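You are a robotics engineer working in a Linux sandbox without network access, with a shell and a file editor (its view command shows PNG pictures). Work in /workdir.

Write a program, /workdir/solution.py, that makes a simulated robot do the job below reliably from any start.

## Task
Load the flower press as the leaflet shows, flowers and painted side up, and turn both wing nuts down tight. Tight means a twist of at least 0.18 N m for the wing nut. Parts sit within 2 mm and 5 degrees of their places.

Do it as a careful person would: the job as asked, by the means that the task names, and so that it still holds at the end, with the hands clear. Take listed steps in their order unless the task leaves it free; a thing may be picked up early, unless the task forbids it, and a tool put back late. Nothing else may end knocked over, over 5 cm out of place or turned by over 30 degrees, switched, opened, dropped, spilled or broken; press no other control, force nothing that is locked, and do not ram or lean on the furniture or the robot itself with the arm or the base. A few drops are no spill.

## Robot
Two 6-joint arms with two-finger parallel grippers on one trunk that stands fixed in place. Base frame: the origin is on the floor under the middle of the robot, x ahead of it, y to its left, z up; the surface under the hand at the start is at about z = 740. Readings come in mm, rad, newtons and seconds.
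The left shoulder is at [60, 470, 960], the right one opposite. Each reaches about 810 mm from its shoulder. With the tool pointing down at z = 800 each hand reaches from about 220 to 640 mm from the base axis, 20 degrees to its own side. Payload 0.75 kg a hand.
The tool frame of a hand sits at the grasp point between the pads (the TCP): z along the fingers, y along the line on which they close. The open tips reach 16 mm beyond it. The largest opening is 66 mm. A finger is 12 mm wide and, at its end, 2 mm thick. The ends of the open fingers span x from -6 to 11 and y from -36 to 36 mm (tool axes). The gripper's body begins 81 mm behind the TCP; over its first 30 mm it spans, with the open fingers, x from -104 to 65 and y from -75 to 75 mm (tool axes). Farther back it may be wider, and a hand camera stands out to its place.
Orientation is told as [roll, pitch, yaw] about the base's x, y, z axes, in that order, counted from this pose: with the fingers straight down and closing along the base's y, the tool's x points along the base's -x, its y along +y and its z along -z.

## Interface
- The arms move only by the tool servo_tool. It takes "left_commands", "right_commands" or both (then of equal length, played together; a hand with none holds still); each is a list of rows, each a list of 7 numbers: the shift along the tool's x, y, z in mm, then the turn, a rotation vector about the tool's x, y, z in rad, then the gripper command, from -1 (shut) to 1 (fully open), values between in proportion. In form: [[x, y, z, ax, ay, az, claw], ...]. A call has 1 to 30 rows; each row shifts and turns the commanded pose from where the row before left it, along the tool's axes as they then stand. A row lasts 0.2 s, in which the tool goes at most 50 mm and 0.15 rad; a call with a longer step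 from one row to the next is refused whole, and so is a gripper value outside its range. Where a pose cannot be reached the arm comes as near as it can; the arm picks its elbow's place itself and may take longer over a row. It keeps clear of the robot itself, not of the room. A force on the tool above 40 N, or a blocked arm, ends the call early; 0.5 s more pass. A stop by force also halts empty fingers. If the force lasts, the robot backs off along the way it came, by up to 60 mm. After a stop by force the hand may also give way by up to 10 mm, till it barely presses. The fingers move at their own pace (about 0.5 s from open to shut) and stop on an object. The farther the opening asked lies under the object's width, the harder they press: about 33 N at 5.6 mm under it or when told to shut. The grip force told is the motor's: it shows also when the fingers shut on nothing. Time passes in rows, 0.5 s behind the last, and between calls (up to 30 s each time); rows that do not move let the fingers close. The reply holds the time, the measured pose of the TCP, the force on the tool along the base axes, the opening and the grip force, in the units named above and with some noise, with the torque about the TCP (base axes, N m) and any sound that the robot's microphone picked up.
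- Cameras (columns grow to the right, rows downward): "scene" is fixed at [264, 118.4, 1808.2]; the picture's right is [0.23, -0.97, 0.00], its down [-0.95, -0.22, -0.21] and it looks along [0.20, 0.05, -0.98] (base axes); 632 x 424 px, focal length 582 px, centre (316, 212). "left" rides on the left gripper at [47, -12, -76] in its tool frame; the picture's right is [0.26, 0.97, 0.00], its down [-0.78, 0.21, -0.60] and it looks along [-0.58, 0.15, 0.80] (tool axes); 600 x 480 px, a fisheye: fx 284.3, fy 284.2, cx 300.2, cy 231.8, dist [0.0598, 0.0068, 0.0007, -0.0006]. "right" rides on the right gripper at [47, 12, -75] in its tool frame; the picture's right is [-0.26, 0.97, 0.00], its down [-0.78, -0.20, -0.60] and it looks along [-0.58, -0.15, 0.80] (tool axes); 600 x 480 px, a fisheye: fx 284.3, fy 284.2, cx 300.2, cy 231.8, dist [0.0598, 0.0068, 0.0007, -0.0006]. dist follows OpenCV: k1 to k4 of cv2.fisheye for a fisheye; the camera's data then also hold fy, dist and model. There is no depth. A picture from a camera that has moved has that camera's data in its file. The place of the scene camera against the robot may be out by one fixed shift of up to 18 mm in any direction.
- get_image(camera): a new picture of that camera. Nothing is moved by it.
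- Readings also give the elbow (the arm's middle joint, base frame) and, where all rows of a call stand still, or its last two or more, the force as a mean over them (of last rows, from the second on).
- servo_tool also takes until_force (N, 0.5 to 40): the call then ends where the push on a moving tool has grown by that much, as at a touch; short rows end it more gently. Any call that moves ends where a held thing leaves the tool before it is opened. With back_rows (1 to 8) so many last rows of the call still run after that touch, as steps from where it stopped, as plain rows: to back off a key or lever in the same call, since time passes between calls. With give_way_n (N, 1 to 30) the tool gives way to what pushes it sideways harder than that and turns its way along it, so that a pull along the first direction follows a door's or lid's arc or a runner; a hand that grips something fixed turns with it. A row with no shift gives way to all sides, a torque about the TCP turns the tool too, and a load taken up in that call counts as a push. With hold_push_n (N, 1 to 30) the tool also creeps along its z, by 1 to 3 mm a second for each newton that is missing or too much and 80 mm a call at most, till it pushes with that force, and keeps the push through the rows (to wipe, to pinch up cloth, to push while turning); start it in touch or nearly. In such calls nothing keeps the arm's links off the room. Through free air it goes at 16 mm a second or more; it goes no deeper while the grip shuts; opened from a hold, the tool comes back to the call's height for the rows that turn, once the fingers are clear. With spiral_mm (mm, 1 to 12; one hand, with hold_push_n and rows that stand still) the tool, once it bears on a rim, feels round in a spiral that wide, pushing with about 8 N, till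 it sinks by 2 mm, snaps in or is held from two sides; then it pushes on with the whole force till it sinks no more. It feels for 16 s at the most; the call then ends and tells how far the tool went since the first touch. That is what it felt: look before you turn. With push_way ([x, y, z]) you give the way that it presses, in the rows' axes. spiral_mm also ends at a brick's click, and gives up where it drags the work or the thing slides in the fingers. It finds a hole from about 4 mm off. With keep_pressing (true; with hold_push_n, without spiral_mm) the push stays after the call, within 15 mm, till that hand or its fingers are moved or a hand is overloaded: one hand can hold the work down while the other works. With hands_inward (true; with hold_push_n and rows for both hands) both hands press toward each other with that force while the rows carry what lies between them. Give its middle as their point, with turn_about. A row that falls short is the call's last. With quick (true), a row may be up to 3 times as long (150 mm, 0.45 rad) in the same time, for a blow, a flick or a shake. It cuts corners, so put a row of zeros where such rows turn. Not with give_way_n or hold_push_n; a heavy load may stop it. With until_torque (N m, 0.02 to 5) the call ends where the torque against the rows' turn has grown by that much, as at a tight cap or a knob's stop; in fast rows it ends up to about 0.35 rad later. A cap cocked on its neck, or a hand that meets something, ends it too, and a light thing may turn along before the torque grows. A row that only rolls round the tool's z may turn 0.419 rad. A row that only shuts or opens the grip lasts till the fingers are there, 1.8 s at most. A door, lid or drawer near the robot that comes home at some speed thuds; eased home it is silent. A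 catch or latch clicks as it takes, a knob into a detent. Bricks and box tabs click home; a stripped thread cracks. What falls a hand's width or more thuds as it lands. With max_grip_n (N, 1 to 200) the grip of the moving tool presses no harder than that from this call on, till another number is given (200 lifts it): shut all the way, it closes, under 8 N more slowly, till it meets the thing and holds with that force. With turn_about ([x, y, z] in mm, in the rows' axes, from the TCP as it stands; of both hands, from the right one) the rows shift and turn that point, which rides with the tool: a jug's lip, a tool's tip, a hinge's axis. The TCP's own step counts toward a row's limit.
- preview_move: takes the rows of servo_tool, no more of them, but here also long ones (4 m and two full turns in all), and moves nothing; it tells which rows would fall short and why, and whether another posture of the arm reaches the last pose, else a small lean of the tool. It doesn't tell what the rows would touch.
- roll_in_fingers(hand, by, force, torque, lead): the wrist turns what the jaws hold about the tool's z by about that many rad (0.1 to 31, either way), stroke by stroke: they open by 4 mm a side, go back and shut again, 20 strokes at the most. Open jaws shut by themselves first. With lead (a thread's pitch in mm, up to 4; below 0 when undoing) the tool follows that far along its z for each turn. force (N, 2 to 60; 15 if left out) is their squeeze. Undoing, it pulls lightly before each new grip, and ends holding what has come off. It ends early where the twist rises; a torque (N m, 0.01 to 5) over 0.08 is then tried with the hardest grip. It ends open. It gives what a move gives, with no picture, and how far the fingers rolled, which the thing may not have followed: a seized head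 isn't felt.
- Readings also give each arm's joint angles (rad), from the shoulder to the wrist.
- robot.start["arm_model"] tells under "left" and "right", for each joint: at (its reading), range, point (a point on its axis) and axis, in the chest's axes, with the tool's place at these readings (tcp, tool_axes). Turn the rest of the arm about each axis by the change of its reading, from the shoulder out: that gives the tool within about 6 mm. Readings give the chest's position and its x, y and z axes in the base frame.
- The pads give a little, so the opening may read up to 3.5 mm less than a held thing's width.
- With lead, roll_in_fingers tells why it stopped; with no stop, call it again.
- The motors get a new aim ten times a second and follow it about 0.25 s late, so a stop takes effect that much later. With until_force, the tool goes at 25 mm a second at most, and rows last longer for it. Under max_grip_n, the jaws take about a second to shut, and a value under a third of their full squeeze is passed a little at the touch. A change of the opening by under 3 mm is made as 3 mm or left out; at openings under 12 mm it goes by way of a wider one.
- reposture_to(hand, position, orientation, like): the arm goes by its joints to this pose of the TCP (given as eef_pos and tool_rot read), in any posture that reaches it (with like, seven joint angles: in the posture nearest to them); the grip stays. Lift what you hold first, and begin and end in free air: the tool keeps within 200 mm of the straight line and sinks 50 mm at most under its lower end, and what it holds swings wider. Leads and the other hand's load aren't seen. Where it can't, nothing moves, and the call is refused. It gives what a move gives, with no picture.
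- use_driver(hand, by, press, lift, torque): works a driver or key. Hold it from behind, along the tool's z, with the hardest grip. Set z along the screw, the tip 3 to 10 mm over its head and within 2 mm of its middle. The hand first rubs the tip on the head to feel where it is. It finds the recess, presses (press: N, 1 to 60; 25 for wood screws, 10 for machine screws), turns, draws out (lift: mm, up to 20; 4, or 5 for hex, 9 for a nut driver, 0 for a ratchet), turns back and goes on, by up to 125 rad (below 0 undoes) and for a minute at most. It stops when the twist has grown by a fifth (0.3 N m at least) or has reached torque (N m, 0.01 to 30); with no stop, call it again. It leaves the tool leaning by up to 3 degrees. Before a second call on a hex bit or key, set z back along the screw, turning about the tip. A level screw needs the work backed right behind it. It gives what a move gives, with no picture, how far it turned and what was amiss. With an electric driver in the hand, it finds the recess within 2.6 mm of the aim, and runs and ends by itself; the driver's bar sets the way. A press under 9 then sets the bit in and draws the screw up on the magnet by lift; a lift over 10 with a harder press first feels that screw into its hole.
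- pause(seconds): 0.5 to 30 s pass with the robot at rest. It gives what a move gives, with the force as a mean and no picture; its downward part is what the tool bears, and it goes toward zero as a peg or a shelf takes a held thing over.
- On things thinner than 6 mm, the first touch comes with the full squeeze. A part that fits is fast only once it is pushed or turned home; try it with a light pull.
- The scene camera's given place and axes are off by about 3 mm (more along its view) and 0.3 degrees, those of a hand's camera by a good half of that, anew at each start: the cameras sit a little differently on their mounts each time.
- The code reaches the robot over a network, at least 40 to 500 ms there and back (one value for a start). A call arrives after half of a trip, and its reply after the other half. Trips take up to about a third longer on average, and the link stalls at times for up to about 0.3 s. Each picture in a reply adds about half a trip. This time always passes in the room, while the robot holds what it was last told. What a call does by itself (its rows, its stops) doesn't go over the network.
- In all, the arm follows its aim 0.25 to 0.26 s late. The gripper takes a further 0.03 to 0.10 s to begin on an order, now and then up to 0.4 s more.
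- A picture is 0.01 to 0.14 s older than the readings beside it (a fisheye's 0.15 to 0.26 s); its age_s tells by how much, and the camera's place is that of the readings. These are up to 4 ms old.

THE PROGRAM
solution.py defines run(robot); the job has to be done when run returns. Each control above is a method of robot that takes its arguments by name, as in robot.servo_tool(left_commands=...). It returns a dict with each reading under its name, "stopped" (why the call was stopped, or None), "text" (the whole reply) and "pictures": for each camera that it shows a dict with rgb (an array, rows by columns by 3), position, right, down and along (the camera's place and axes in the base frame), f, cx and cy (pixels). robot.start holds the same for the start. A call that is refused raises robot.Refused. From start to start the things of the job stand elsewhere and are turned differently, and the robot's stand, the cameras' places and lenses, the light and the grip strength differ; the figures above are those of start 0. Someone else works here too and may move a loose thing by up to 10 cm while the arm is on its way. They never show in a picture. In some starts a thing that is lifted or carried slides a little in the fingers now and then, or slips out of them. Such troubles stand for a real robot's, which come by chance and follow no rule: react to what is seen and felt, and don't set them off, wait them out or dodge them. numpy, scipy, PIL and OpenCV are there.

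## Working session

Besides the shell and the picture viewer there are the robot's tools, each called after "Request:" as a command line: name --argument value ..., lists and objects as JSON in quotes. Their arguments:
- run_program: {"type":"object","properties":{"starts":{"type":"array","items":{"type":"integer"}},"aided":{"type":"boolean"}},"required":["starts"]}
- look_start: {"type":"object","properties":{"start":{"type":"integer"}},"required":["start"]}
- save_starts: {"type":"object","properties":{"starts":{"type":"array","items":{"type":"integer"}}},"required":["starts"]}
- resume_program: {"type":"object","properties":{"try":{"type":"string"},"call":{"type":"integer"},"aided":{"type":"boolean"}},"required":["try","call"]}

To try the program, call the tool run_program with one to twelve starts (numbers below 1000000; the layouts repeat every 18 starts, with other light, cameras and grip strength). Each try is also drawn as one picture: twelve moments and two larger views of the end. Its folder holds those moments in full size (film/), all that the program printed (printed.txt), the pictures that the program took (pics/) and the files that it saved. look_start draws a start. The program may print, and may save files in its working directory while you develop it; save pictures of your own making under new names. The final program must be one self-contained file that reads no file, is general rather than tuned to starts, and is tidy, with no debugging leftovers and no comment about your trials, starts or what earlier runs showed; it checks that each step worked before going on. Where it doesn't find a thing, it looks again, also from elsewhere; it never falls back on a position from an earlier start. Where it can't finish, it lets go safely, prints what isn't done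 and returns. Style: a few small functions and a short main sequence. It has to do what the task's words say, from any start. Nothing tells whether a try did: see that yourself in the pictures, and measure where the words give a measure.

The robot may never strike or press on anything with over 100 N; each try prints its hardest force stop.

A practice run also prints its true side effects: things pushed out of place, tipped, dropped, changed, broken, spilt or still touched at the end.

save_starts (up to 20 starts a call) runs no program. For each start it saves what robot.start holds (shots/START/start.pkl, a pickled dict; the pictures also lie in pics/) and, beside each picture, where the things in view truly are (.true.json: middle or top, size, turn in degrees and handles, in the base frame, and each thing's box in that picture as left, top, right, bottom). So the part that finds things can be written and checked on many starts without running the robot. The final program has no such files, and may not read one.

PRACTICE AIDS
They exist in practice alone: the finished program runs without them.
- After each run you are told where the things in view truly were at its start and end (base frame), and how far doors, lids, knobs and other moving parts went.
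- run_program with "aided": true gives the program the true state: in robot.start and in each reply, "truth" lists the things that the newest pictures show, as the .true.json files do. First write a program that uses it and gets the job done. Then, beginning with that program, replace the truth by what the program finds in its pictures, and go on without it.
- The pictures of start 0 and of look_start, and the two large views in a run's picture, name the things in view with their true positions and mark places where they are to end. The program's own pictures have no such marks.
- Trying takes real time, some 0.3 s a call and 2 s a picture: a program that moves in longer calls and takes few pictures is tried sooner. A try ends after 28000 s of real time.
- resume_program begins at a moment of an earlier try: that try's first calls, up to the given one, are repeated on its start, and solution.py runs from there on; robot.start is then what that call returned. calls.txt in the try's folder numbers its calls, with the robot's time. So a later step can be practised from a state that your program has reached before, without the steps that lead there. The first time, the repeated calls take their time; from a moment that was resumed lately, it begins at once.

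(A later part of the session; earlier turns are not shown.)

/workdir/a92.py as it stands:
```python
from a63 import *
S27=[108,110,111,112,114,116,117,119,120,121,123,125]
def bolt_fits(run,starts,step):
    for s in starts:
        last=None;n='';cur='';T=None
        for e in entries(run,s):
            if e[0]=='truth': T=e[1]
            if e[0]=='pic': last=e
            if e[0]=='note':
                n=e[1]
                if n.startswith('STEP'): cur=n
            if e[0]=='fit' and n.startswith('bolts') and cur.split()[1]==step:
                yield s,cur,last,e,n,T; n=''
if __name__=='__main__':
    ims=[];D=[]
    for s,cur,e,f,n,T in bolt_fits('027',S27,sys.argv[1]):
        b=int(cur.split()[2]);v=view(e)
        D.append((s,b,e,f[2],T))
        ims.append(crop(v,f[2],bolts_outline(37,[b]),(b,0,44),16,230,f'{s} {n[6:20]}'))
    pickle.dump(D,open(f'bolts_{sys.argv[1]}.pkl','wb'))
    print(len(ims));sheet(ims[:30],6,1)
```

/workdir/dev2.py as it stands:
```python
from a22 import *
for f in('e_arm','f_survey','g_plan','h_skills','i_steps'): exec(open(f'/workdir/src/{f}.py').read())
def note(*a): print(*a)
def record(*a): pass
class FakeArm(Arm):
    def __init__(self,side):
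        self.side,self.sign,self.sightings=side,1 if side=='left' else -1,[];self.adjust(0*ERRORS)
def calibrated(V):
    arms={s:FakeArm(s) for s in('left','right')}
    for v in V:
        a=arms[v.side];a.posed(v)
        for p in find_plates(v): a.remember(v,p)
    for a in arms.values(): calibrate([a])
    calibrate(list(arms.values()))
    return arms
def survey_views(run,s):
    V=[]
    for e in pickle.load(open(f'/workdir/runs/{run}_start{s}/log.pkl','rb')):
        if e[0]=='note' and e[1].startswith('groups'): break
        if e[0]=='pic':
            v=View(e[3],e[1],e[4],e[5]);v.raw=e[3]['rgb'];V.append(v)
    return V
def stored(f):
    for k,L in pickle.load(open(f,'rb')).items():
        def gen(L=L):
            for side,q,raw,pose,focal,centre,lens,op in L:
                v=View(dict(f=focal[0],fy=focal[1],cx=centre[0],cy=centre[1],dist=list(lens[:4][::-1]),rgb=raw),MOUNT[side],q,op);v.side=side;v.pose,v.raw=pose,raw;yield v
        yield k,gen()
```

```bash
cd /workdir && cat src/h_skills.py src/i_steps.py src/j_main.py exp/dbg.py exp/all.py
```

```text
# ---------------------------------------------------------------- handling things

DIP = np.eye(6)[1]


def refit(view, thing):
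    """Measures a thing anew, near where it is thought to lie."""
    if thing.kind in THICKNESS:
        pose, _, matched = seek(view, [thing.pose], thing.outline, (10, 10, 3, .04, .04, .1), 8, radii=(10, 6, 3, 2, 2))
    else:
        rolls = (0, -.34, .34) if thing.kind == "nut" else (0,)
        pose, _, matched = seek(view, [thing.pose @ turn("z", roll) for roll in rolls], thing.outline, (3, 3, .5, .02, .02, .1), 6)
    note("refit", thing.kind, untwist(inv(thing.pose) @ pose) * (1, 1, 1, 1e3, 1e3, 1e3), round(matched, 2))
    record("fit", thing.stack or thing.kind, pose)
    if matched < FAIR[thing.kind]:
        raise Trouble(f"the {thing.kind} is not where it was")
    thing.pose = unrolled(pose) if thing.kind == "nut" else pose


def in_hand(arm):
    """Measures how the load sits in the fingers, in which it may have tipped; tells whether it was seen well."""
    view, load, pinch = arm.look(), arm.load, arm.pose() @ shift(*PINCH)
    tilts = np.arange(-4, 5) * (.15 if load.kind == "nut" else .03) if load.kind != "washer" else (0,)
    guesses = [pinch @ turn("y", tilt) @ shift(*-PINCH) @ arm.held @ turn("z", roll)
               for tilt in tilts for roll in ((0, -.3, .3) if load.kind == "nut" else (0,))]
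    if load.kind in THICKNESS:
        pose, _, matched = seek(view, guesses, load.outline, (2, 2, 2, .15, .15, .05), 5, pinch, radii=(8, 5, 3, 2, 2))
    else:
        pose, _, matched = seek(view, guesses, load.outline, (2, 1, .4, .02, .1, .02), 4, pinch)
        record("fit", load.kind, pose)
        pose = pose @ turn("z", -heading(inv(arm.pose() @ arm.held) @ pose))
    note("in hand", load.kind, untwist(inv(pinch) @ pose @ inv(arm.held) @ shift(*PINCH)) * (1, 1, 1, 1e3, 1e3, 1e3), round(matched, 2), arm.read("width"), (inv(arm.pose()) @ pose)[:3, 3])
    load.kind in THICKNESS and record("fit", load.kind, pose)
    if not arm.holds() or load.kind in THICKNESS and matched < FAIR[load.kind]:
        raise Trouble(f"the {load.kind} is not in the fingers")
    if matched > FAIR[load.kind]:
        arm.held = inv(arm.pose()) @ pose
    return matched > FAIR[load.kind]


def take(job, arm, thing, grasp):
    """Shuts the fingers on a thing, measuring it on the way; for a low thing their tips rest on its ground."""
    job.use(arm).grip(grasp.opening)
    travel(arm, aloft(arm, thing.pose @ grasp.pose @ shift(z=-55), 0))
    for back, within in ((18, 3), (0, 1.2)):
        refit(arm.look(), thing)
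        if arm.settle(thing.pose @ grasp.pose @ shift(z=-back), within, straight=True, pace=.4):
            raise Trouble(f"the hand was stopped on its way to the {thing.kind}")
    if thing.kind in STANCES and place(thing.pose @ grasp.pose, grasp.fingers)[:, 2].min() < thing.ground + 3:
        arm.move(shift(z=-3) @ thing.pose @ grasp.pose, straight=True, pace=.1, touching=True)
    arm.held = inv(arm.pose()) @ thing.pose
    note("at grasp", untwist(inv(thing.pose @ grasp.pose) @ arm.pose()) * (1, 1, 1, 1e3, 1e3, 1e3))
    arm.grip(0, FORCE[thing.kind])
    arm.grasp = grasp
    if not grasp.fits(arm.read("width")):
        note("width", arm.read("width"))
        raise Trouble(f"the fingers missed the {thing.kind}")


def pick(job, arm, thing, grasp):
    take(job, arm, thing, grasp)
    arm.load = thing
    if rise(arm, arm.pose()[2, 3] + 30):
        raise Trouble(f"the {thing.kind} did not come up")
    in_hand(arm)


def release(arm):
    """Opens the fingers and draws them back."""
    arm.grip(arm.grasp.opening)
    arm.load = None
    arm.move(aloft(arm, arm.pose() @ shift(z=-50), 0), straight=True, pace=.5)


def set_down(arm, goal):
    thing = arm.load
    travel(arm, shift(z=25) @ goal @ inv(arm.held))
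    in_hand(arm)
    arm.settle(shift(z=5) @ goal @ inv(arm.held), 2, straight=True, pace=.4)
    arm.move(shift(z=-.5) @ goal @ inv(arm.held), straight=True, pace=.15, touching=True)
    note("set down", untwist(inv(goal) @ arm.pose() @ arm.held) * (1, 1, 1, 1e3, 1e3, 1e3))
    release(arm)
    thing.pose = goal


def carry(job, arm, thing, grasp, goal):
    """Moves a thing to another place on the table."""
    pick(job, arm, thing, grasp)
    job.table.bare |= job.table.heights([], [thing]) <= TABLE
    set_down(arm, goal)
    thing.ground = TABLE


def move_nut(job, arm, nut, grasp, goal):
    carry(job, arm, nut, grasp, goal)
    job.things.remove(nut)
    found = find_small(job, arm, nut.spot(), ["nut"])
    job.things.append(nut)
    if not found:
        raise Trouble("the wing nut is not where it was put")
    nut.pose = found.pose


def measure_bolts(job, view, bolts):
    """The pose of the press, measured finely by some of its bolts; a washer around one guides the search."""
    pose, outline = measure_press(job, view), bolts_outline(job.stack(), bolts)
    rough = pose
    if bolts[0] in job.washers:
        below = shift(-bolts[0], 0, -STACK - 2)
        pose = fit(view, washer_on(view, pose @ inv(below))[0] @ below, outline, (.25, .25, .01, 1e-4, 1e-4, 1e-4), (2, 2, 2))[0]
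    else:
        yaws, slack, span = (np.arange(-2, 3) * .006, .008, 3.5) if len(bolts) == 2 else ((0,), .001, 6)
        pose = seek(view, [pose @ turn("z", yaw) for yaw in yaws], outline, (.5, .5, .1, .001, .001, slack), span, judge=outer_edge, tries=1)[0]
    note("bolts", untwist(inv(rough) @ pose) * (1, 1, 1, 1e3, 1e3, 1e3))
    record("fit", job.stack(), pose)
    job.press.pose = standing(pose)
    return pose


def line_up(arm, goal, holes):
    """Stops just above a pose, such that a dip of the shoulder alone takes the holes to their places."""
    targets = place(goal, holes)

    def miss(q):
        a, b = (place(arm.tool(q + dip * DIP), holes) for dip in (0, .01))
        return (a + (b - a) * (targets - a)[:, 2:] / (b - a)[:, 2:] - targets)[:, :2].ravel()

    arm.settle(arm.tool(arm.solve(goal) - .01 * DIP), 1.5, pace=.3)
    for attempt in range(20):
        q = arm.joints()
        error = miss(q)
        if abs(error).max() < .25 + .025 * attempt:
            break
        slopes = np.stack([miss(q + 1e-4 * e) - error for e in np.eye(6)[3:]], 1) / 1e-4
        q[3:] -= np.linalg.lstsq(slopes, error, rcond=.05)[0]
        arm.move(arm.tool(q))
    note("lined up", attempt, error, (place(arm.pose(), holes) - targets)[:, 2])


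def thread_on(arm, goal, holes):
    """Lowers the load's holes over the bolts' tips, which they meet at goal; tells whether they went on."""
    line_up(arm, goal @ inv(arm.held), place(arm.held, holes))
    q, level = arm.joints(), arm.solve(goal @ inv(arm.held))[1]
    for dip in (.015, .026, .036):
        q[1] = level + dip
        arm.move(arm.tool(q), pace=.04, touching=True)
        in_hand(arm)
        sunk = (place(goal, holes) - place(arm.pose() @ arm.held, holes))[:, 2]
        note("SUNK", arm.load.kind, sunk, dip, arm.read("contact_force"))
        if sunk.min() > {"nut": 1, "washer": 3.5}.get(arm.load.kind, 2.5):
            return True
    return False


def fit_on(job, arm, thing, grasp, goal, bolts):
    """Fetches a part and threads it on bolts. The hand measures them from where it brings the part; first, if that hides them."""
    depth = THICKNESS.get(thing.kind, 2 * (thing.kind == "washer"))
    on_tips = inv(job.press.pose) @ goal
    on_tips[2, 3] = BOLT_LENGTH - .5 + depth
    if thing.kind in THICKNESS:
        job.use(arm).grip(66)
        travel(arm, shift(z=6) @ job.press.pose @ on_tips @ grasp.pose)
        goal = measure_bolts(job, arm.look(), bolts) @ on_tips
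        pick(job, arm, thing, grasp)
    else:
        pick(job, arm, thing, grasp)
        travel(arm, aloft(arm, job.press.pose @ on_tips @ inv(arm.held) @ shift(z=-45), 0))
        goal = measure_bolts(job, arm.look(), bolts) @ on_tips
    travel(arm, shift(z=12) @ goal @ inv(arm.held))
    if not in_hand(arm) or not thread_on(arm, goal, [(bolt - np.mean(bolts), 0, -depth) for bolt in bolts]):
        raise Trouble(f"the {thing.kind} did not go onto the press")


def slide_down(job, arm, top):
    """Lowers the load along the bolts until its top is at a height above the base, and lets it go."""
    depth = (arm.pose() @ arm.held)[2, 3] - RESTING["base"] - top
    arm.move(shift(z=-depth) @ arm.pose(), straight=True, pace=.2, touching=True)
    if arm.load.kind in THICKNESS and arm.holds():
        in_hand(arm)
    job.things.remove(arm.load)
    release(arm)


def tamp(arm, over):
    """Pushes a washer that hangs on its bolt down with the fingertips; over is a pose of the hand with the bolt between them."""
    goal = shift(z=RESTING["base"] + STACK + 6 - place(over, PINCH)[2]) @ over
    arm.grip(11)
    arm.settle(shift(z=22) @ goal, straight=True, pace=.4)
    arm.move(goal, straight=True, pace=.15, touching=True)
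    release(arm)


def steady(job, arm):
    """Holds the painted board by its end."""
    look_at_press(job, arm)
    goal = must(end_hold(arm, job.press.pose), "hold of the press")
    arm.grip(66)
    travel(arm, goal @ shift(z=-25))
    if arm.settle(goal, 1.5, straight=True, pace=.4) or abs(arm.grip(0, FORCE["board"]) - 54) > 3:
        raise Trouble("the fingers missed the board")
    arm.send([arm.aim + .015 * DIP] * 2)


def stroke(arm, step):
    """Pushes the wings round with the fingers' edges; tells whether the twist rose well beyond that at which the nut still turned."""
    arm.grip(20)
    aim, careful, limit, torque = arm.aim + .008 * DIP, 0, TIGHT, 0
    while torque < limit and arm.aim[5] < (2.5 if careful > 0 else 2.1):
        before = arm.joints()[5]
        stopped = arm.roll(aim, arm.aim[5] + .02 if careful > 0 else min(arm.aim[5] + 15 * step, 2.2), step, until_torque=.17)
        torque = arm.read("torque")[2]
        (stopped or torque > .25) and status(arm, "roll")
        careful = 6 if stopped or torque > .3 else careful - 1
        if arm.joints()[5] - before > .016:
            limit = np.clip(torque + .3, TIGHT, TIGHT + .2)
    arm.roll(aim, arm.joints()[5] - .3, .1)
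    arm.grip(48)
    arm.roll(aim - .008 * DIP, -1.7, .4)
    return torque >= limit


# ---------------------------------------------------------------- the steps of the job

def stand_nuts(job):
    """Stands the wing nuts that can be reached on their hubs, out of the press's way; a far one is first drawn nearer."""
    for nut in [nut for nut in job.all("nut") for _ in range(4)]:
        if nut.pose[2, 2] < .7 or Thing("base", job.site).covers(nut.pose[:3, 3], 15):
            chosen = (plan(job, [nut], lambda nut: nut_places(job, nut, True, job.arms))
                      or plan(job, [nut], lambda nut: nut_places(job, nut, False, job.arms)))
            if chosen:
                move_nut(job, *chosen)


def clear_site(job):
    """Chooses where the press is to be loaded, and gets the wing nuts ready beside it."""
    job.site = must(next(iter(work_places(job, [*job.all("nut"), job.press])), None), "the base to a bare place")[1]
    stand_nuts(job)


def bring_base(job):
    """Carries the base by a bolt, in two goes if need be, to where both hands reach it well, and calibrates both arms on it."""
    base, places = job.press, work_places(job, [job.press])
    for _ in range(2):
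        goals = [(cost + (1 - flip * pose[:3, 0] @ base.pose[:3, 0]) / 2, pose @ turn("z", np.arccos(flip)))
                 for cost, pose in places for flip in (1, -1)]
        arm, _, grasp, goal = must(plan(job, [base], lambda base: goals), "the base")
        carry(job, arm, base, grasp, goal)
        measure_press(job, look_at(job, arm, goal[:3, 3], 130))
        job.site = standing(goal)
        if any(np.allclose(pose, job.site) for cost, pose in places if cost < places[0][0] + .6):
            break
    for arm in sorted(job.arms, key=lambda other: other is not arm):
        arm.sightings = [sighting for sighting in arm.sightings if sighting[0] != "base"]
        study(arm, look_at(job, arm, base.pose[:3, 3], 130))
    calibrate(job.arms)


def slide_back(job):
    """Slides the press back to its place, if it has been dragged or moved to where a hand cannot work on it."""
    if norm((job.press.pose - job.site)[:2, 3]) > 25 or len(job.strokes) == 2 and not workable(job, shift(-1) @ job.press.pose):
        arm, press, grasp, goal = must(plan(job, [job.press], lambda press: [(0, job.site)]), "the press")
        take(job, arm, press, grasp)
        arm.settle(goal @ inv(arm.held), 2, straight=True, pace=.3)
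        press.pose = standing(arm.pose() @ arm.held)
        release(arm)
        look_at_press(job, arm)


def add_layer(job, kind):
    top = job.stack() + THICKNESS[kind] + (2 if kind == "board" else 5)
    goals = [(0, job.press.pose @ flat(0, 0, top, flip)) for flip in (0, np.pi)]
    arm, *chosen = must(plan(job, job.all(kind), lambda plate: goals), f"the {kind}")
    fit_on(job, arm, *chosen, BOLTS)
    slide_down(job, arm, top)
    job.layers.append(kind)
    job.press.stack = job.stack()
    measure_press(job, arm.look())


def add_washer(job, bolt):
    goals = [(0, job.press.pose @ flat(bolt, 0, STACK + 7, yaw)) for yaw in np.radians(np.arange(0, 360, 15))]
    arm, *chosen = must(plan(job, job.all("washer"), lambda washer: goals), "a washer")
    fit_on(job, arm, *chosen, [bolt])
    over = arm.pose()
    slide_down(job, arm, STACK + 7)
    for least in (.7, .65, .5):
        view = arm.look()
        if washer_on(view, seat(job, view, bolt))[1] > least:
            return job.washers.append(bolt)
        tamp(arm, over)
    raise Trouble("the washer does not lie around its bolt")


def nut_to_bolt(job, bolt):
    """A plan to bring a standing wing nut to a bolt with the hand upright."""
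    holds = [Grasp((PINCH[0] * side, 0, 12), 33, 0, 90 + 90 * side) for side in (1, -1)]
    goals = [(0, job.press.pose @ flat(bolt, 0, BOLT_LENGTH, yaw)) for yaw in np.radians(np.arange(0, 360, 30))]
    return plan(job, [nut for nut in job.all("nut") if nut.pose[2, 2] > .7], lambda nut: goals, lambda nut: holds)


def start_nut(job, bolt):
    """Sets a wing nut on a bolt and turns it on, held by its wings' tips and pressed down."""
    stand_nuts(job)
    if not nut_to_bolt(job, bolt):
        move_nut(job, *must(plan(job, job.all("nut"), lambda nut: nut_places(job, nut, True, sides(job, bolt)[:1])), "a wing nut"))
    arm, nut, grasp, goal = must(nut_to_bolt(job, bolt), "a wing nut")
    fit_on(job, arm, nut, grasp, goal @ turn("z", arm.solve(goal @ grasp.pose)[5] + 2.4), [bolt])
    q = arm.joints()
    arm.roll(q + sag(q) + .025 * DIP, 2.5, .1)
    status(arm, "started")
    arm.send([arm.joints() + sag(arm.joints())] * 2)
    note("FOOT", (inv(job.press.pose) @ arm.pose() @ arm.held)[:3, 3], truth(arm))
    job.things.remove(nut)
    job.strokes[bolt] = 0
    release(arm)
    view = arm.look()
    if nut_on(view, seat(job, view, bolt))[1] < FAIR["nut"]:
        raise Trouble("the wing nut is not on its bolt")
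    note("truth", truth(arm))
    look_at_press(job, arm)


def tighten(job, bolt):
    """Turns a wing nut down with the hand on its side, while the other hand keeps the press from turning along."""
    arm, other = sides(job, bolt)
    steady(job, other)
    job.busy = [arm, other]
    over = place(job.press.pose, (bolt, 0, STACK + 52))
    arm.grip(48)
    travel(arm, hand(*over, bearing(arm, over) + 1.7))
    nut, stops = seat(job, arm.look(), bolt), 0
    while (left := STROKES - job.strokes[bolt]) > -8:
        nut, shown = nut_on(arm.look(), shift(*nut[:2, 3], RESTING["base"] + STACK + 1), [max(left, 0) / 2])
        note("truth", truth(arm))
        if shown < .3:
            raise Trouble("the wing nut is not on its bolt")
        across = (hand(*nut[:2, 3], over[2] - 30 + max(left / 2 - 3, 0), heading(nut) + quarter) for quarter in (-np.pi / 2, np.pi / 2))
        if arm.settle(min(across, key=lambda pose: abs(arm.solve(pose)[5] + 1.1)), 1.5, straight=True, pace=.6):
            raise Trouble("the hand was stopped on its way to the wing nut")
        job.strokes[bolt] += 1
        stops = stops + 1 if stroke(arm, .14 if left > 3 else .04) else 0
        if stops == 2:
            note("TIGHT after", job.strokes[bolt])
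            if left > 3:
                raise Trouble("the wing nut stuck before it was down")
            job.tight.append(bolt)
            return let_go(job)
    take_nut_off(job, arm, bolt)


def take_nut_off(job, arm, bolt):
    """Puts a wing nut that turns without taking the thread back on the table."""
    let_go(job)
    view = arm.look()
    job.things.append(Thing("nut", nut_on(view, seat(job, view, bolt))[0], ground=RESTING["base"] + STACK))
    del job.strokes[bolt]
    stand_nuts(job)


def let_go(job):
    """Puts back what a hand still holds, and lifts the hands clear."""
    for arm in job.busy:
        with suppress(Trouble):
            if arm.holds():
                set_down(arm, arm.load.pose)
        arm.grip(66 if arm.load else min(arm.read("width") + 12, 66))
        arm.load = None
        rise(arm)


def steps_left(job):
    """The leaflet's steps that are still to do, in their order: words, function and argument."""
    return ([(f"lay on the {kind}", add_layer, kind) for kind in LAYERS[len(job.layers):]]
            + [(words, step, bolt) for words, step, done in (("put on a washer", add_washer, job.washers),
                                                             ("start a wing nut", start_nut, job.strokes),
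                                                             ("tighten a wing nut", tighten, job.tight))
               for bolt in BOLTS if bolt not in done])


def next_step(job):
    for _, step, argument in steps_left(job)[:1]:
        note("STEP", step.__name__, argument, "t", job.rig.reply["time"], "call", job.rig.calls)
        slide_back(job)
        step(job, argument)


def attempt(job, step):
    """Does a step; where it goes wrong, frees the hands, looks over the table anew and tries again."""
    for job.mishaps in range(6):
        step is next_step or note("STEP", step.__name__, "- t", job.rig.reply["time"], "call", job.rig.calls)
        save(job)
        try:
            if job.mishaps and step is not survey:
                take_stock(job)
            step(job)
            return True
        except (Trouble, job.rig.robot.Refused) as why:
            note("TROUBLE", why)
            print(f"Trouble: {why}.")
            let_go(job)
    return False


def main(robot):
    job = Job(robot)
    if all(attempt(job, step) for step in (survey, clear_site, bring_base)):
        for _ in range(24):
            if not steps_left(job) or not attempt(job, next_step):
                break
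    job.use(None)
    left = [words for words, _, _ in steps_left(job)]
    note("END", job.rig.reply["time"], left)
    print("Not done: " + "; ".join(left) + "." if left else "The press is loaded and both wing nuts are tight.")


import pickle
def record(*a):
    if a[0] == "pic": a = a[:3] + ({**a[3], "rgb": cv2.imencode(".png", a[3]["rgb"])[1]},) + a[4:]
    with open("log.pks", "ab") as f: pickle.dump(a, f)
def note(*a):
    record("note", " ".join(map(str, a)))
    with open("notes.txt", "a") as f: print(*a, file=f)
def save(job):
    state = dict(things=[(t.kind, t.pose, None, 0, 0, t.ground) for t in job.things], tight=list(job.tight), washers=list(job.washers), strokes=dict(job.strokes), bare=job.table.bare, layers=list(job.layers),
                 site=getattr(job, "site", None), busy=[a.side for a in job.busy], arms=[(a.errors, a.aim, a.claw, a.sightings) for a in job.arms])
    pickle.dump(state, open(f"state_{job.arms[0].rig.calls}.pkl", "wb"))
def restore(job, path):
    state = pickle.load(open(path, "rb"))
    job.things = [Thing(*t) for t in state["things"]]
    job.washers, job.strokes = state.get("washers", []), state.get("strokes", {})
    job.table.bare, job.layers, job.site = state["bare"], state["layers"], state["site"]
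    job.tight = state.get("tight", [])
    for t in job.all("base"): t.stack, t.pose = job.stack(), standing(t.pose)
    job.busy = [a for a in job.arms if a.side in state["busy"]]
    for a, (errors, aim, claw, sightings) in zip(job.arms, state["arms"]):
        a.adjust(errors); a.aim, a.claw, a.sightings = aim, claw, sightings
class Counting:
    def __init__(self, robot, rig): self.robot, self.rig, self.start = robot, rig, robot.start
    def __getattr__(self, name):
        if name == "Refused": return self.robot.Refused
        def call(**arguments):
            self.rig.calls += 1
            reply = getattr(self.robot, name)(**arguments)
            if name == "get_image": record("truth", reply.get("truth"), self.rig.calls, reply.get("time"))
            return reply
        return call
_init = Rig.__init__
def _counting(self, robot): self.calls = 0; _init(self, Counting(robot, self))
Rig.__init__ = _counting
np.set_printoptions(precision=2, suppress=True, linewidth=200)
def run(robot):
    import traceback
    try: body(robot)
    except Exception: note(traceback.format_exc()); print("EXCEPTION, see notes")
def status(arm, tag):
    r = arm.rig.reply
    lag = (arm.aim - arm.joints() - sag(arm.joints())) * 1e3
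    note("  ", tag, "t", r["time"], "lag", lag[[1, 5]].round(), "q5", arm.joints()[5].round(2), "Tz", arm.read("torque")[2], "w", arm.read("width"), arm.read("grip_force"),
         (r["stopped"] or "")[:70], [t for t in r["text"].split("\n") if not t.startswith(("time", "left", "right", "chest", "stopped"))] or "")
def truth(arm):
    return [(t["centre"], t["yaw"]) for t in arm.rig.reply.get("truth", []) if "nut" in t["name"] and t["centre"][2] > 780 or "base" in t["name"]]


body = main
```

```bash
cd /workdir && ls runs | tail -14 && cat show.py a110.py a97.py ed.py && grep -n "STEP\|TROUBLE" runs/030_start132/notes.txt | tail -30
```

```text
029_start119
030_start126
030_start127
030_start129
030_start131
030_start132
030_start133
030_start135
030_start136
030_start139
030_start140
030_start142
030_start143
031_start131
"""show.py RUN START 'note prefix' nth count [crop x0 y0 x1 y1 scale cols]: pictures (with the fits made on them) after the nth such note"""
from dev2 import *
import os
def entries(run,s):
    d=f'/workdir/runs/{run}_start{s}/'
    if os.path.exists(d+'log.pkl'): return pickle.load(open(d+'log.pkl','rb'))
    L=[];f=open(d+'log.pks','rb')
    while 1:
        try: L.append(pickle.load(f))
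        except Exception: return L
def shots(L,prefix,nth=0):
    i=[k for k,e in enumerate(L) if e[0]=='note' and e[1].startswith(prefix)][nth] if prefix else 0
    out=[];T=None
    for e in L[i:]:
        if e[0]=='truth': T=e[1:]
        if e[0]=='pic': out.append([e+(T,),[]])
        if e[0]=='fit' and out: out[-1][1].append(e[1:])
    return out
def view(e):
    p=e[3] if e[3]['rgb'].ndim==3 else {**e[3],'rgb':cv2.imdecode(e[3]['rgb'],1)}
    v=View(p,e[7],e[4],e[5]);v.side=e[1];v.pose=e[6];v.mount=e[7];v.raw=p['rgb'];v.tool=v.pose@inv(v.mount);return v
def outline_of(k): return OUTLINES[k] if isinstance(k,str) else press_outline(k)
if __name__=='__main__':
    a=sys.argv;S=shots(entries(a[1],a[2]),a[3],int(a[4]))
    idx=eval(a[5]);idx=range(idx) if isinstance(idx,int) else idx
    x0,y0,x1,y1,sc,cols=[float(x) for x in a[6:]] or (0,0,600,480,.7,3)
    ims=[]
    for k in idx:
        e,F=S[k];im=draw(view(e),[('',p,outline_of(kk)) for kk,p in F],max(sc,1));z=max(sc,1)
        im=im[int(y0*z):int(y1*z),int(x0*z):int(x1*z)].copy();cv2.putText(im,str(k),(3,16),0,.6,(255,255,0),2);ims.append(im)
    sheet(ims,int(cols),min(sc,1))
from a92 import *
run,s,pre,a,b=sys.argv[1],int(sys.argv[2]),sys.argv[3],int(sys.argv[4]),int(sys.argv[5])
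mm=int(sys.argv[6]) if len(sys.argv)>6 else 40
ims=[]
for k,(s,e,f,n,T) in enumerate(fits(run,[s],pre)):
    if a<=k<b:
        ims.append(crop(view(e),f[2],outline_of(f[1]),(0,0,4),mm,200,f'{k} {n[-10:]}'))
        print(k,n[:60],[(t['name'][:4],t['centre'],t['yaw']) for t in T if 'nut' in t['name'] or 'base' in t['name']])
sheet(ims,6,1)
from a92 import *
def around(run,s,text,nth=0,before=10,after=3):
    L=[e for e in entries(run,s) if e[0] in('note','move','truth')]
    i=[k for k,e in enumerate(L) if e[0]=='note' and text in e[1]][nth]
    for e in L[max(i-before,0):i+after]:
        if e[0]=='note': print('  ',e[1][:170].replace('np.float64',''))
        if e[0]=='move': print('   move',e[1],*(forward(e[1],q)[:3,3].round(1) for q in e[2:5]),'q5',np.round([q[5] for q in e[2:5]],2),e[7])
        if e[0]=='truth': print('   pic call',e[2],[(t['name'][:6],t['centre']) for t in e[1] if t['name'][:4] in ('wing','wash') and 'rest' not in t['name'] and t['size'][0]<40][:4])
if __name__=='__main__':
    a=sys.argv;around(a[1],a[2],a[3],*map(int,a[4:]))
def sub(f,a,b,n=1):
    s=open(f).read(); assert a in s,(f,a); open(f,'w').write(s.replace(a,b) if n==0 else s.replace(a,b,n))
def between(f,a,b,new):
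    s=open(f).read();i=s.index(a);j=s.index(b,i) if b else len(s);open(f,'w').write(s[:i]+new+s[j:])
K,C,D,E,F,G,H,I,J=[f'/workdir/src/{x}.py' for x in('a0_const','c_see','d_find','e_arm','f_survey','g_plan','h_skills','i_steps','j_main')]
1:STEP survey - t 0.0 call 0
10:STEP clear_site - t 244.4 call 91
27:STEP bring_base - t 376.9 call 148
45:STEP add_layer pad t 497.9 call 201
59:STEP add_layer daisy t 565.8 call 231
73:STEP add_layer pad t 637.5 call 267
87:STEP add_layer violet t 706.5 call 298
101:STEP add_layer pad t 774.6 call 332
115:STEP add_layer fern t 829.0 call 360
129:STEP add_layer pad t 912.0 call 399
143:STEP add_layer board t 984.5 call 433
157:STEP add_washer -70 t 1054.7 call 466
173:STEP add_washer 70 t 1116.5 call 495
187:STEP start_nut -70 t 1168.4 call 522
207:STEP start_nut 70 t 1242.1 call 552
212:TROUBLE the nut is not where it was
219:STEP start_nut 70 t 1386.4 call 609
224:TROUBLE the nut is not where it was
231:STEP start_nut 70 t 1525.3 call 666
236:TROUBLE the nut is not where it was
243:STEP start_nut 70 t 1662.9 call 723
247:TROUBLE the nut is not where it was
254:STEP start_nut 70 t 1801.8 call 779
259:TROUBLE the nut is not where it was
266:STEP start_nut 70 t 1937.1 call 835
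270:TROUBLE the nut is not where it was
```

```bash
cd /workdir && awk '/STEP start_nut/{f=1} f' runs/030_start132/notes.txt | cut -c1-260 | head -70
```

```text
STEP start_nut -70 t 1168.4 call 522
plan ('right', 'nut', array([ 386., -132.,  740.]), 0, np.float64(0.0), array([273., -72., 802.]))
plan ('right', 'nut', array([ 386., -132.,  740.]), 0, np.float64(0.0), array([273., -72., 802.]))
refit nut [-0.54  1.43 -0.06 -1.32 -9.79  7.3 ] 0.68
refit nut [ 0.27 -0.43 -0.07  1.04 -2.21  1.72] 0.69
at grasp [ 0.21 -0.21 -0.29 -2.3   4.32  1.55]
in hand nut [ 0.87 -0.09 -0.02 -3.04 -4.46 -0.03] 0.76 32.5 [ 0.51  0.11 23.26]
press [-0.67 -0.16  0.06  0.38  0.92 -6.89] 0.77
seated [ 0.19 -0.85 -0.4 ] 0.83 1.0
bolts [ 0.23 -0.85 -0.39 -0.02 -0.02  0.  ]
in hand nut [ 0.2  -0.02 -0.28 -1.83 -9.2  -0.02] 0.76 32.5 [ 0.6   0.11 22.97]
lined up 1 [0.12 0.07] [4.41]
in hand nut [ 0.04  0.11 -0.09 -0.24 -5.3   0.01] 0.84 32.5 [ 0.57  0.22 22.87]
SUNK nut [2.] 0.015 [0.5, 0.6, 1.2]
   started t 1229.0 lag [20.  6.] q5 2.49 Tz 0.07 w 32.5 23.0  
FOOT [-71.21  -0.91  44.12] [([275.0, -2.0, 771.0], -93.0), ([271.0, -72.0, 807.0], -166.0)]
press [ -1.02  -4.17   0.09   0.34   0.13 -58.42] 0.78
nut [ 0.2 -0.7  5.8] 1.81 0.77
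truth [([275.0, -2.0, 771.0], -93.0), ([271.0, -72.0, 807.0], -166.0)]
press [ 0.15  0.16 -0.22  0.42  1.06 -0.22] 0.76
STEP start_nut 70 t 1242.1 call 552
plan ('left', 'nut', array([370., 165., 740.]), 0, np.float64(0.0), array([282.,  67., 802.]))
plan ('left', 'nut', array([370., 165., 740.]), 0, np.float64(0.0), array([282.,  67., 802.]))
refit nut [-0.48  0.53  0.01 -0.78 -3.42 -7.19] 0.46
refit nut [ 0.17 -0.35  0.01 -0.14 -4.7  -8.67] 0.43
TROUBLE the nut is not where it was
press [ 0.67 -0.43  0.21  0.04 -1.47  1.57] 0.8
nut [-0.2 -1.7  3. ] 1.81 0.7
press [-0.44  0.73  0.19  0.17  0.19 -3.19] 0.68
nut [-4.8  4.   6.4] 2.66 0.31
small [369.87 165.24 750.  ] [0.5] ('nut', array([369.97, 164.41, 739.97]), np.float64(1.0))
groups {} [('base', 0.73, 277.0, -3.0, 754.0), ('nut', 0.5, 370.0, 164.0, 740.0)]
STEP start_nut 70 t 1386.4 call 609
plan ('left', 'nut', array([370., 164., 740.]), 0, np.float64(0.4), array([282.,  67., 802.]))
plan ('left', 'nut', array([370., 164., 740.]), 0, np.float64(0.5), array([282.,  67., 802.]))
refit nut [ -0.02   0.88  -0.01  -0.62 -10.25  11.24] 0.47
refit nut [  0.02  -0.49   0.02   0.07 -12.36   0.73] 0.45
TROUBLE the nut is not where it was
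press [-6.55  0.48 -0.09 -0.45  0.6   1.35] 0.78
nut [ 0.5 -0.1  3.3] 1.81 0.82
press [ 0.37 -0.47 -0.01 -0.72  0.67 -0.79] 0.6
nut [ 4.7  1.6 -0.2] 1.96 0.21
small [369.95 165.28 750.  ] [0.5] ('nut', array([370.15, 165.  , 739.96]), np.float64(1.0))
groups {} [('base', 0.72, 278.0, -3.0, 754.0), ('nut', 0.5, 370.0, 165.0, 740.0)]
STEP start_nut 70 t 1525.3 call 666
plan ('left', 'nut', array([370., 165., 740.]), 0, np.float64(0.5), array([282.,  67., 802.]))
plan ('left', 'nut', array([370., 165., 740.]), 0, np.float64(0.9), array([282.,  67., 802.]))
refit nut [ 0.02 -0.09  0.01 -1.1  -5.81 32.2 ] 0.46
refit nut [ 0.01 -0.32  0.02 -2.19 -1.65 -9.87] 0.42
TROUBLE the nut is not where it was
press [ 6.16 -0.23 -0.03 -0.09 -0.47 -1.42] 0.64
nut [-0.2 -0.3  6. ] 1.8 0.7
press [-0.55 -0.17  0.18  0.9  -0.37  1.64] 0.66
nut [-5.7  0.8  6.5] 2.99 0.29
small [370.04 164.93 750.  ] [0.57] ('nut', array([370.11, 164.83, 740.  ]), np.float64(1.0))
groups {} [('base', 0.74, 278.0, -3.0, 754.0), ('nut', 0.57, 370.0, 165.0, 740.0)]
STEP start_nut 70 t 1662.9 call 723
plan ('left', 'nut', array([370., 165., 740.]), 0, np.float64(1.2), array([282.,  67., 802.]))
plan ('left', 'nut', array([370., 165., 740.]), 0, np.float64(0.5), array([282.,  67., 802.]))
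refit nut [ -0.11   0.05   0.02   0.55  -2.41 -24.39] 0.39
TROUBLE the nut is not where it was
press [-0.96 -0.13 -0.07  0.15  2.74  1.45] 0.72
nut [ 2.2 -0.7  0.5] 1.79 0.76
press [ 1.46 -0.32 -0.   -0.44 -0.08  1.23] 0.81
nut [-0.7  2.6  3. ] -2.93 0.25
small [370.03 164.85 750.  ] [0.47] ('nut', array([370.01, 164.86, 739.98]), np.float64(1.0))
groups {} [('base', 0.72, 278.0, -2.0, 754.0), ('nut', 0.47, 370.0, 165.0, 740.0)]
STEP start_nut 70 t 1801.8 call 779
plan ('left', 'nut', array([370., 165., 740.]), 0, np.float64(1.6), array([282.,  67., 802.]))
plan ('left', 'nut', array([370., 165., 740.]), 0, np.float64(0.1), array([282.,  67., 802.]))
```

```bash
cd /workdir && cat a92.py | head -60; python a110.py 030 132 'refit nut' 0 30 30
```

```text
from a63 import *
S27=[108,110,111,112,114,116,117,119,120,121,123,125]
def bolt_fits(run,starts,step):
    for s in starts:
        last=None;n='';cur='';T=None
        for e in entries(run,s):
            if e[0]=='truth': T=e[1]
            if e[0]=='pic': last=e
            if e[0]=='note':
                n=e[1]
                if n.startswith('STEP'): cur=n
            if e[0]=='fit' and n.startswith('bolts') and cur.split()[1]==step:
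                yield s,cur,last,e,n,T; n=''
if __name__=='__main__':
    ims=[];D=[]
    for s,cur,e,f,n,T in bolt_fits('027',S27,sys.argv[1]):
        b=int(cur.split()[2]);v=view(e)
        D.append((s,b,e,f[2],T))
        ims.append(crop(v,f[2],bolts_outline(37,[b]),(b,0,44),16,230,f'{s} {n[6:20]}'))
    pickle.dump(D,open(f'bolts_{sys.argv[1]}.pkl','wb'))
    print(len(ims));sheet(ims[:30],6,1)
0 refit nut [ -0.09   0.43  -0.48 -24.97   3.62 334.72] 0.64 [('pres', [615.0, 98.0, 771.0], -138.0), ('wing', [408.0, 95.0, 747.0], 90.0), ('wing', [386.0, 4.0, 747.0], 156.0)]
1 refit nut [  0.13   0.37  -0.13  20.2  -11.91  -0.21] 0.59 [('pres', [615.0, 98.0, 771.0], -138.0), ('wing', [408.0, 95.0, 747.0], 90.0), ('wing', [386.0, 4.0, 747.0], 156.0)]
2 refit nut [ 0.09  0.52 -0.67  9.86  3.28 -2.42] 0.64 [('pres', [615.0, 98.0, 771.0], -138.0), ('wing', [383.0, -131.0, 749.0], 1.0), ('wing', [386.0, 4.0, 747.0], 156.0)]
3 refit nut [-0.05  0.2   0.01 10.96  1.4   7.37] 0.68 [('pres', [615.0, 98.0, 771.0], -138.0), ('wing', [383.0, -131.0, 749.0], 1.0), ('wing', [386.0, 4.0, 747.0], 156.0)]
4 refit nut [-0.54  1.43 -0.06 -1.32 -9.79  7.3 ] 0.68 [('pres', [271.0, -1.0, 771.0], -90.0), ('wing', [383.0, -131.0, 749.0], 1.0), ('wing', [366.0, 166.0, 749.0], -89.0)]
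5 refit nut [ 0.27 -0.43 -0.07  1.04 -2.21  1.72] 0.69 [('pres', [271.0, -1.0, 771.0], -90.0), ('wing', [383.0, -131.0, 749.0], 1.0), ('wing', [366.0, 166.0, 749.0], -89.0)]
6 refit nut [-0.48  0.53  0.01 -0.78 -3.42 -7.19] 0.46 [('pres', [275.0, -2.0, 771.0], -93.0), ('wing', [271.0, -72.0, 807.0], -166.0), ('wing', [366.0, 166.0, 749.0], -89.0)]
7 refit nut [ 0.17 -0.35  0.01 -0.14 -4.7  -8.67] 0.43 [('pres', [275.0, -2.0, 771.0], -93.0), ('wing', [271.0, -72.0, 807.0], -166.0), ('wing', [366.0, 166.0, 749.0], -89.0)]
8 refit nut [ -0.02   0.88  -0.01  -0.62 -10.25  11.24] 0.47 [('pres', [275.0, -2.0, 771.0], -93.0), ('wing', [271.0, -72.0, 807.0], -166.0), ('wing', [366.0, 166.0, 749.0], -89.0)]
9 refit nut [  0.02  -0.49   0.02   0.07 -12.36   0.73] 0.45 [('pres', [275.0, -2.0, 771.0], -93.0), ('wing', [271.0, -72.0, 807.0], -166.0), ('wing', [366.0, 166.0, 749.0], -89.0)]
10 refit nut [ 0.02 -0.09  0.01 -1.1  -5.81 32.2 ] 0.46 [('pres', [275.0, -2.0, 771.0], -93.0), ('wing', [271.0, -72.0, 807.0], -166.0), ('wing', [366.0, 166.0, 749.0], -89.0)]
11 refit nut [ 0.01 -0.32  0.02 -2.19 -1.65 -9.87] 0.42 [('pres', [275.0, -2.0, 771.0], -93.0), ('wing', [271.0, -72.0, 807.0], -166.0), ('wing', [366.0, 166.0, 749.0], -89.0)]
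12 refit nut [ -0.11   0.05   0.02   0.55  -2.41 -24.39] 0.39 [('pres', [275.0, -2.0, 771.0], -93.0), ('wing', [271.0, -72.0, 807.0], -166.0), ('wing', [366.0, 166.0, 749.0], -89.0)]
13 refit nut [ -0.06   0.01  -0.    -1.42  -1.95 -18.1 ] 0.48 [('pres', [275.0, -2.0, 771.0], -93.0), ('wing', [271.0, -72.0, 807.0], -166.0), ('wing', [366.0, 166.0, 749.0], -89.0)]
14 refit nut [ 0.    0.43  0.02 -1.88 -5.32  7.92] 0.42 [('pres', [275.0, -2.0, 771.0], -93.0), ('wing', [271.0, -72.0, 807.0], -166.0), ('wing', [366.0, 166.0, 749.0], -89.0)]
15 refit nut [  0.3    0.79  -0.04  -1.16  -2.86 -24.29] 0.39 [('pres', [275.0, -2.0, 771.0], -93.0), ('wing', [271.0, -72.0, 807.0], -166.0), ('wing', [366.0, 166.0, 749.0], -89.0)]
```

View /workdir/pics/m.png

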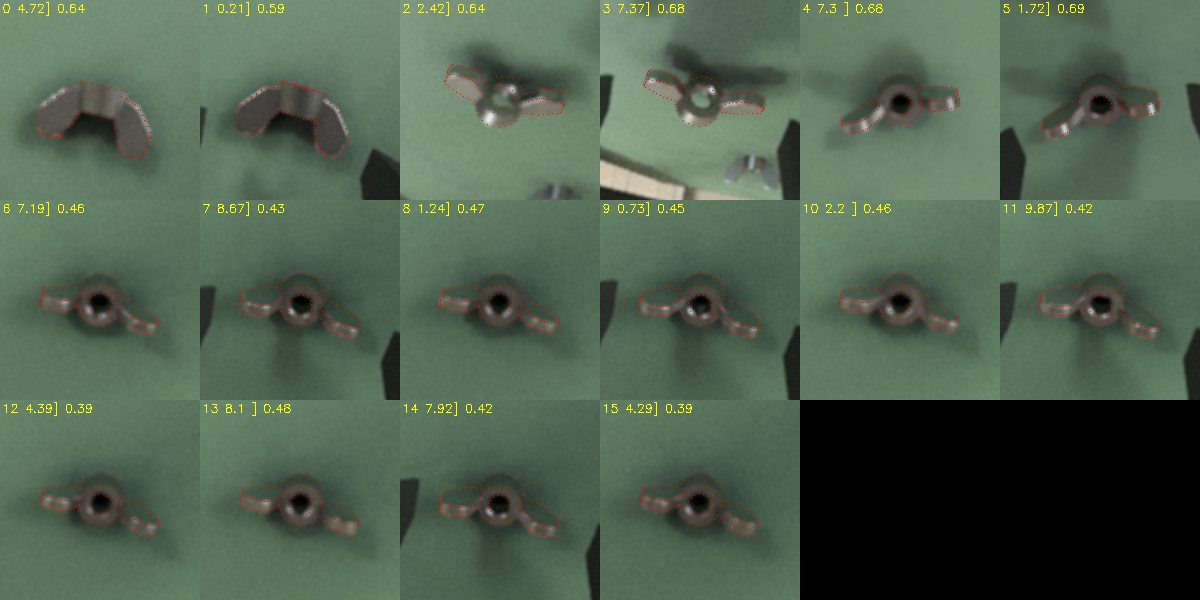

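```bash
cd /workdir; for k in "refit nut" "refit washer" "in hand nut" "in hand washer"; do echo "$k"; cat runs/027_*/notes.txt runs/030_*/notes.txt | grep "^$k" | sed -E 's/^[a-z ]+\[[^]]*\] ([0-9.]+).*/\1/' | sort -n | head -40 | tr '\n' ' '; echo; done; grep -h "^small" runs/030_*/notes.txt | sed -E 's/^small \[[^]]*\] //' | sort | head -60 | cut -c1-100
```

```text
refit nut
0.0 0.0 0.0 0.0 0.03 0.07 0.12 0.17 0.17 0.18 0.2 0.2 0.2 0.23 0.24 0.28 0.31 0.34 0.37 0.39 0.39 0.4 0.4 0.42 0.42 0.43 0.45 0.45 0.46 0.46 0.46 0.46 0.47 0.47 0.48 0.49 0.52 0.53 0.53 0.53 
refit washer
0.34 0.35 0.35 0.4 0.41 0.41 0.43 0.43 0.5 0.53 0.59 0.63 0.66 0.66 0.68 0.69 0.69 0.69 0.69 0.71 0.71 0.71 0.71 0.71 0.71 0.71 0.72 0.72 0.72 0.72 0.74 0.74 0.74 0.74 0.74 0.74 0.75 0.75 0.75 0.75 
in hand nut
0.2 0.28 0.29 0.29 0.3 0.3 0.31 0.33 0.34 0.34 0.34 0.35 0.35 0.36 0.36 0.37 0.37 0.37 0.37 0.38 0.38 0.39 0.39 0.39 0.41 0.41 0.42 0.42 0.42 0.42 0.43 0.43 0.43 0.45 0.45 0.46 0.46 0.46 0.46 0.46 
in hand washer
0.3 0.41 0.42 0.46 0.47 0.47 0.47 0.48 0.49 0.49 0.49 0.49 0.5 0.5 0.5 0.5 0.51 0.52 0.52 0.52 0.52 0.52 0.53 0.53 0.53 0.53 0.54 0.54 0.54 0.55 0.56 0.56 0.57 0.57 0.57 0.57 0.57 0.57 0.58 0.58 
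[0.0, 0.0] None
[0.0, 0.0] None
[0.0] None
[0.18] None
[0.42] None
[0.47] ('nut', array([370.01, 164.86, 739.98]), np.float64(1.0))
[0.52] ('nut', array([370.44, 164.72, 740.04]), np.float64(1.0))
[0.55] ('nut', array([280.19, 195.6 , 740.19]), np.float64(1.0))
[0.56, 0.29] ('nut', array([342.01, 227.08, 740.14]), np.float64(1.0))
[0.56] ('nut', array([ 287.38, -288.3 ,  740.03]), np.float64(1.0))
[0.57, 0.4, 0.39] ('nut', array([596.66, -55.56, 746.75]), np.float64(-0.0))
[0.57, 0.45, 0.39] ('nut', array([596.71, -55.7 , 746.97]), np.float64(-0.0))
[0.57] ('nut', array([341.77, 226.88, 740.02]), np.float64(1.0))
[0.57] ('nut', array([370.11, 164.83, 740.  ]), np.float64(1.0))
[0.58] ('nut', array([ 287.33, -288.65,  740.03]), np.float64(1.0))
[0.58] ('nut', array([369.97, 164.53, 740.02]), np.float64(1.0))
[0.59, 0.38] ('nut', array([272.68, 309.25, 746.91]), np.float64(-0.0))
[0.59, 0.48, 0.38] ('nut', array([596.76, -56.15, 747.08]), np.float64(-0.0))
[0.59] ('nut', array([ 385.85, -132.05,  739.84]), np.float64(1.0))
[0.59] ('nut', array([383.91, 181.55, 740.06]), np.float64(1.0))
[0.59] ('nut', array([383.98, 181.29, 739.94]), np.float64(1.0))
[0.59] ('nut', array([658.08, 130.63, 747.08]), np.float64(-0.0))
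[0.5] ('nut', array([369.97, 164.41, 739.97]), np.float64(1.0))
[0.5] ('nut', array([370.15, 165.  , 739.96]), np.float64(1.0))
[0.6, 0.51, 0.44] ('nut', array([403.87,  93.29, 746.82]), np.float64(0.0))
[0.61, 0.42, 0.38] ('nut', array([596.83, -54.93, 746.66]), np.float64(-0.0))
[0.61, 0.44, 0.36] ('nut', array([655.46, 131.3 , 746.45]), np.float64(-0.01))
[0.61, 0.45, 0.35] ('nut', array([656.07, 131.79, 746.96]), np.float64(-0.0))
[0.61, 0.46, 0.45] ('nut', array([386.92,  -5.58, 746.9 ]), np.float64(-0.01))
[0.61, 0.48, 0.44] ('nut', array([392.27, 133.19, 746.55]), np.float64(0.0))
[0.61] ('nut', array([ 312.88, -181.17,  740.02]), np.float64(1.0))
[0.61] ('nut', array([341.93, 227.45, 739.99]), np.float64(1.0))
[0.62, 0.26] ('nut', array([ 341.62, -106.96,  749.69]), np.float64(-0.49))
[0.62, 0.39, 0.39] ('nut', array([644.23, 111.29, 747.09]), np.float64(-0.0))
[0.62, 0.42, 0.35] ('nut', array([275.6 , 307.71, 746.88]), np.float64(0.0))
[0.62, 0.42, 0.36] ('nut', array([596.09, -55.74, 746.81]), np.float64(-0.0))
[0.62, 0.44, 0.39] ('nut', array([598.  , -53.82, 746.97]), np.float64(-0.0))
[0.62, 0.6, 0.53] ('washer', array([295.1 , -93.77, 741.85]), np.float64(1.0))
[0.62] ('nut', array([ 282.05, -183.46,  739.93]), np.float64(1.0))
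[0.62] ('nut', array([ 307.18, -186.43,  739.95]), np.float64(1.0))
[0.62] ('nut', array([ 307.43, -187.33,  739.94]), np.float64(1.0))
[0.62] ('nut', array([400.03, 179.63, 739.95]), np.float64(1.0))
[0.63, 0.44, 0.36] ('nut', array([655.48, 131.99, 746.82]), np.float64(0.0))
[0.63, 0.49, 0.36] ('nut', array([655.61, 132.18, 746.54]), np.float64(-0.01))
[0.63] ('nut', array([ 384.4 , -148.75,  739.98]), np.float64(1.0))
[0.64, 0.4, 0.39] ('nut', array([687.95, 237.95, 746.41]), np.float64(-0.0))
[0.64, 0.43, 0.33] ('nut', array([655.84, 131.31, 746.42]), np.float64(-0.0))
[0.64, 0.45, 0.26] ('nut', array([341.9 , 227.11, 739.99]), np.float64(1.0))
[0.64, 0.48, 0.43] ('nut', array([523.62, -98.38, 746.79]), np.float64(0.0))
[0.64, 0.49, 0.4] ('nut', array([258.18, 291.66, 746.57]), np.float64(0.0))
[0.64, 0.54, 0.48] ('nut', array([265.91, -73.23, 746.7 ]), np.float64(0.0))
[0.64, 0.56, 0.47] ('nut', array([330.79,  -5.49, 746.79]), np.float64(-0.01))
[0.64] ('nut', array([ 384.48, -147.89,  740.05]), np.float64(1.0))
[0.65, 0.43, 0.39] ('nut', array([341.58, 227.17, 740.  ]), np.float64(1.0))
[0.65, 0.46, 0.43] ('nut', array([260.03, 220.33, 746.63]), np.float64(-0.01))
[0.65, 0.48, 0.45] ('nut', array([428.59,  67.03, 746.77]), np.float64(-0.0))
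[0.65, 0.5, 0.45] ('nut', array([398.67, 255.58, 746.77]), np.float64(-0.0))
[0.65, 0.51, 0.47] ('nut', array([299.67,  99.43, 746.66]), np.float64(-0.0))
[0.65, 0.55, 0.45] ('nut', array([345.85, 225.11, 746.72]), np.float64(-0.0))
[0.65] ('nut', array([ 281.95, -183.77,  739.91]), np.float64(1.0))
```

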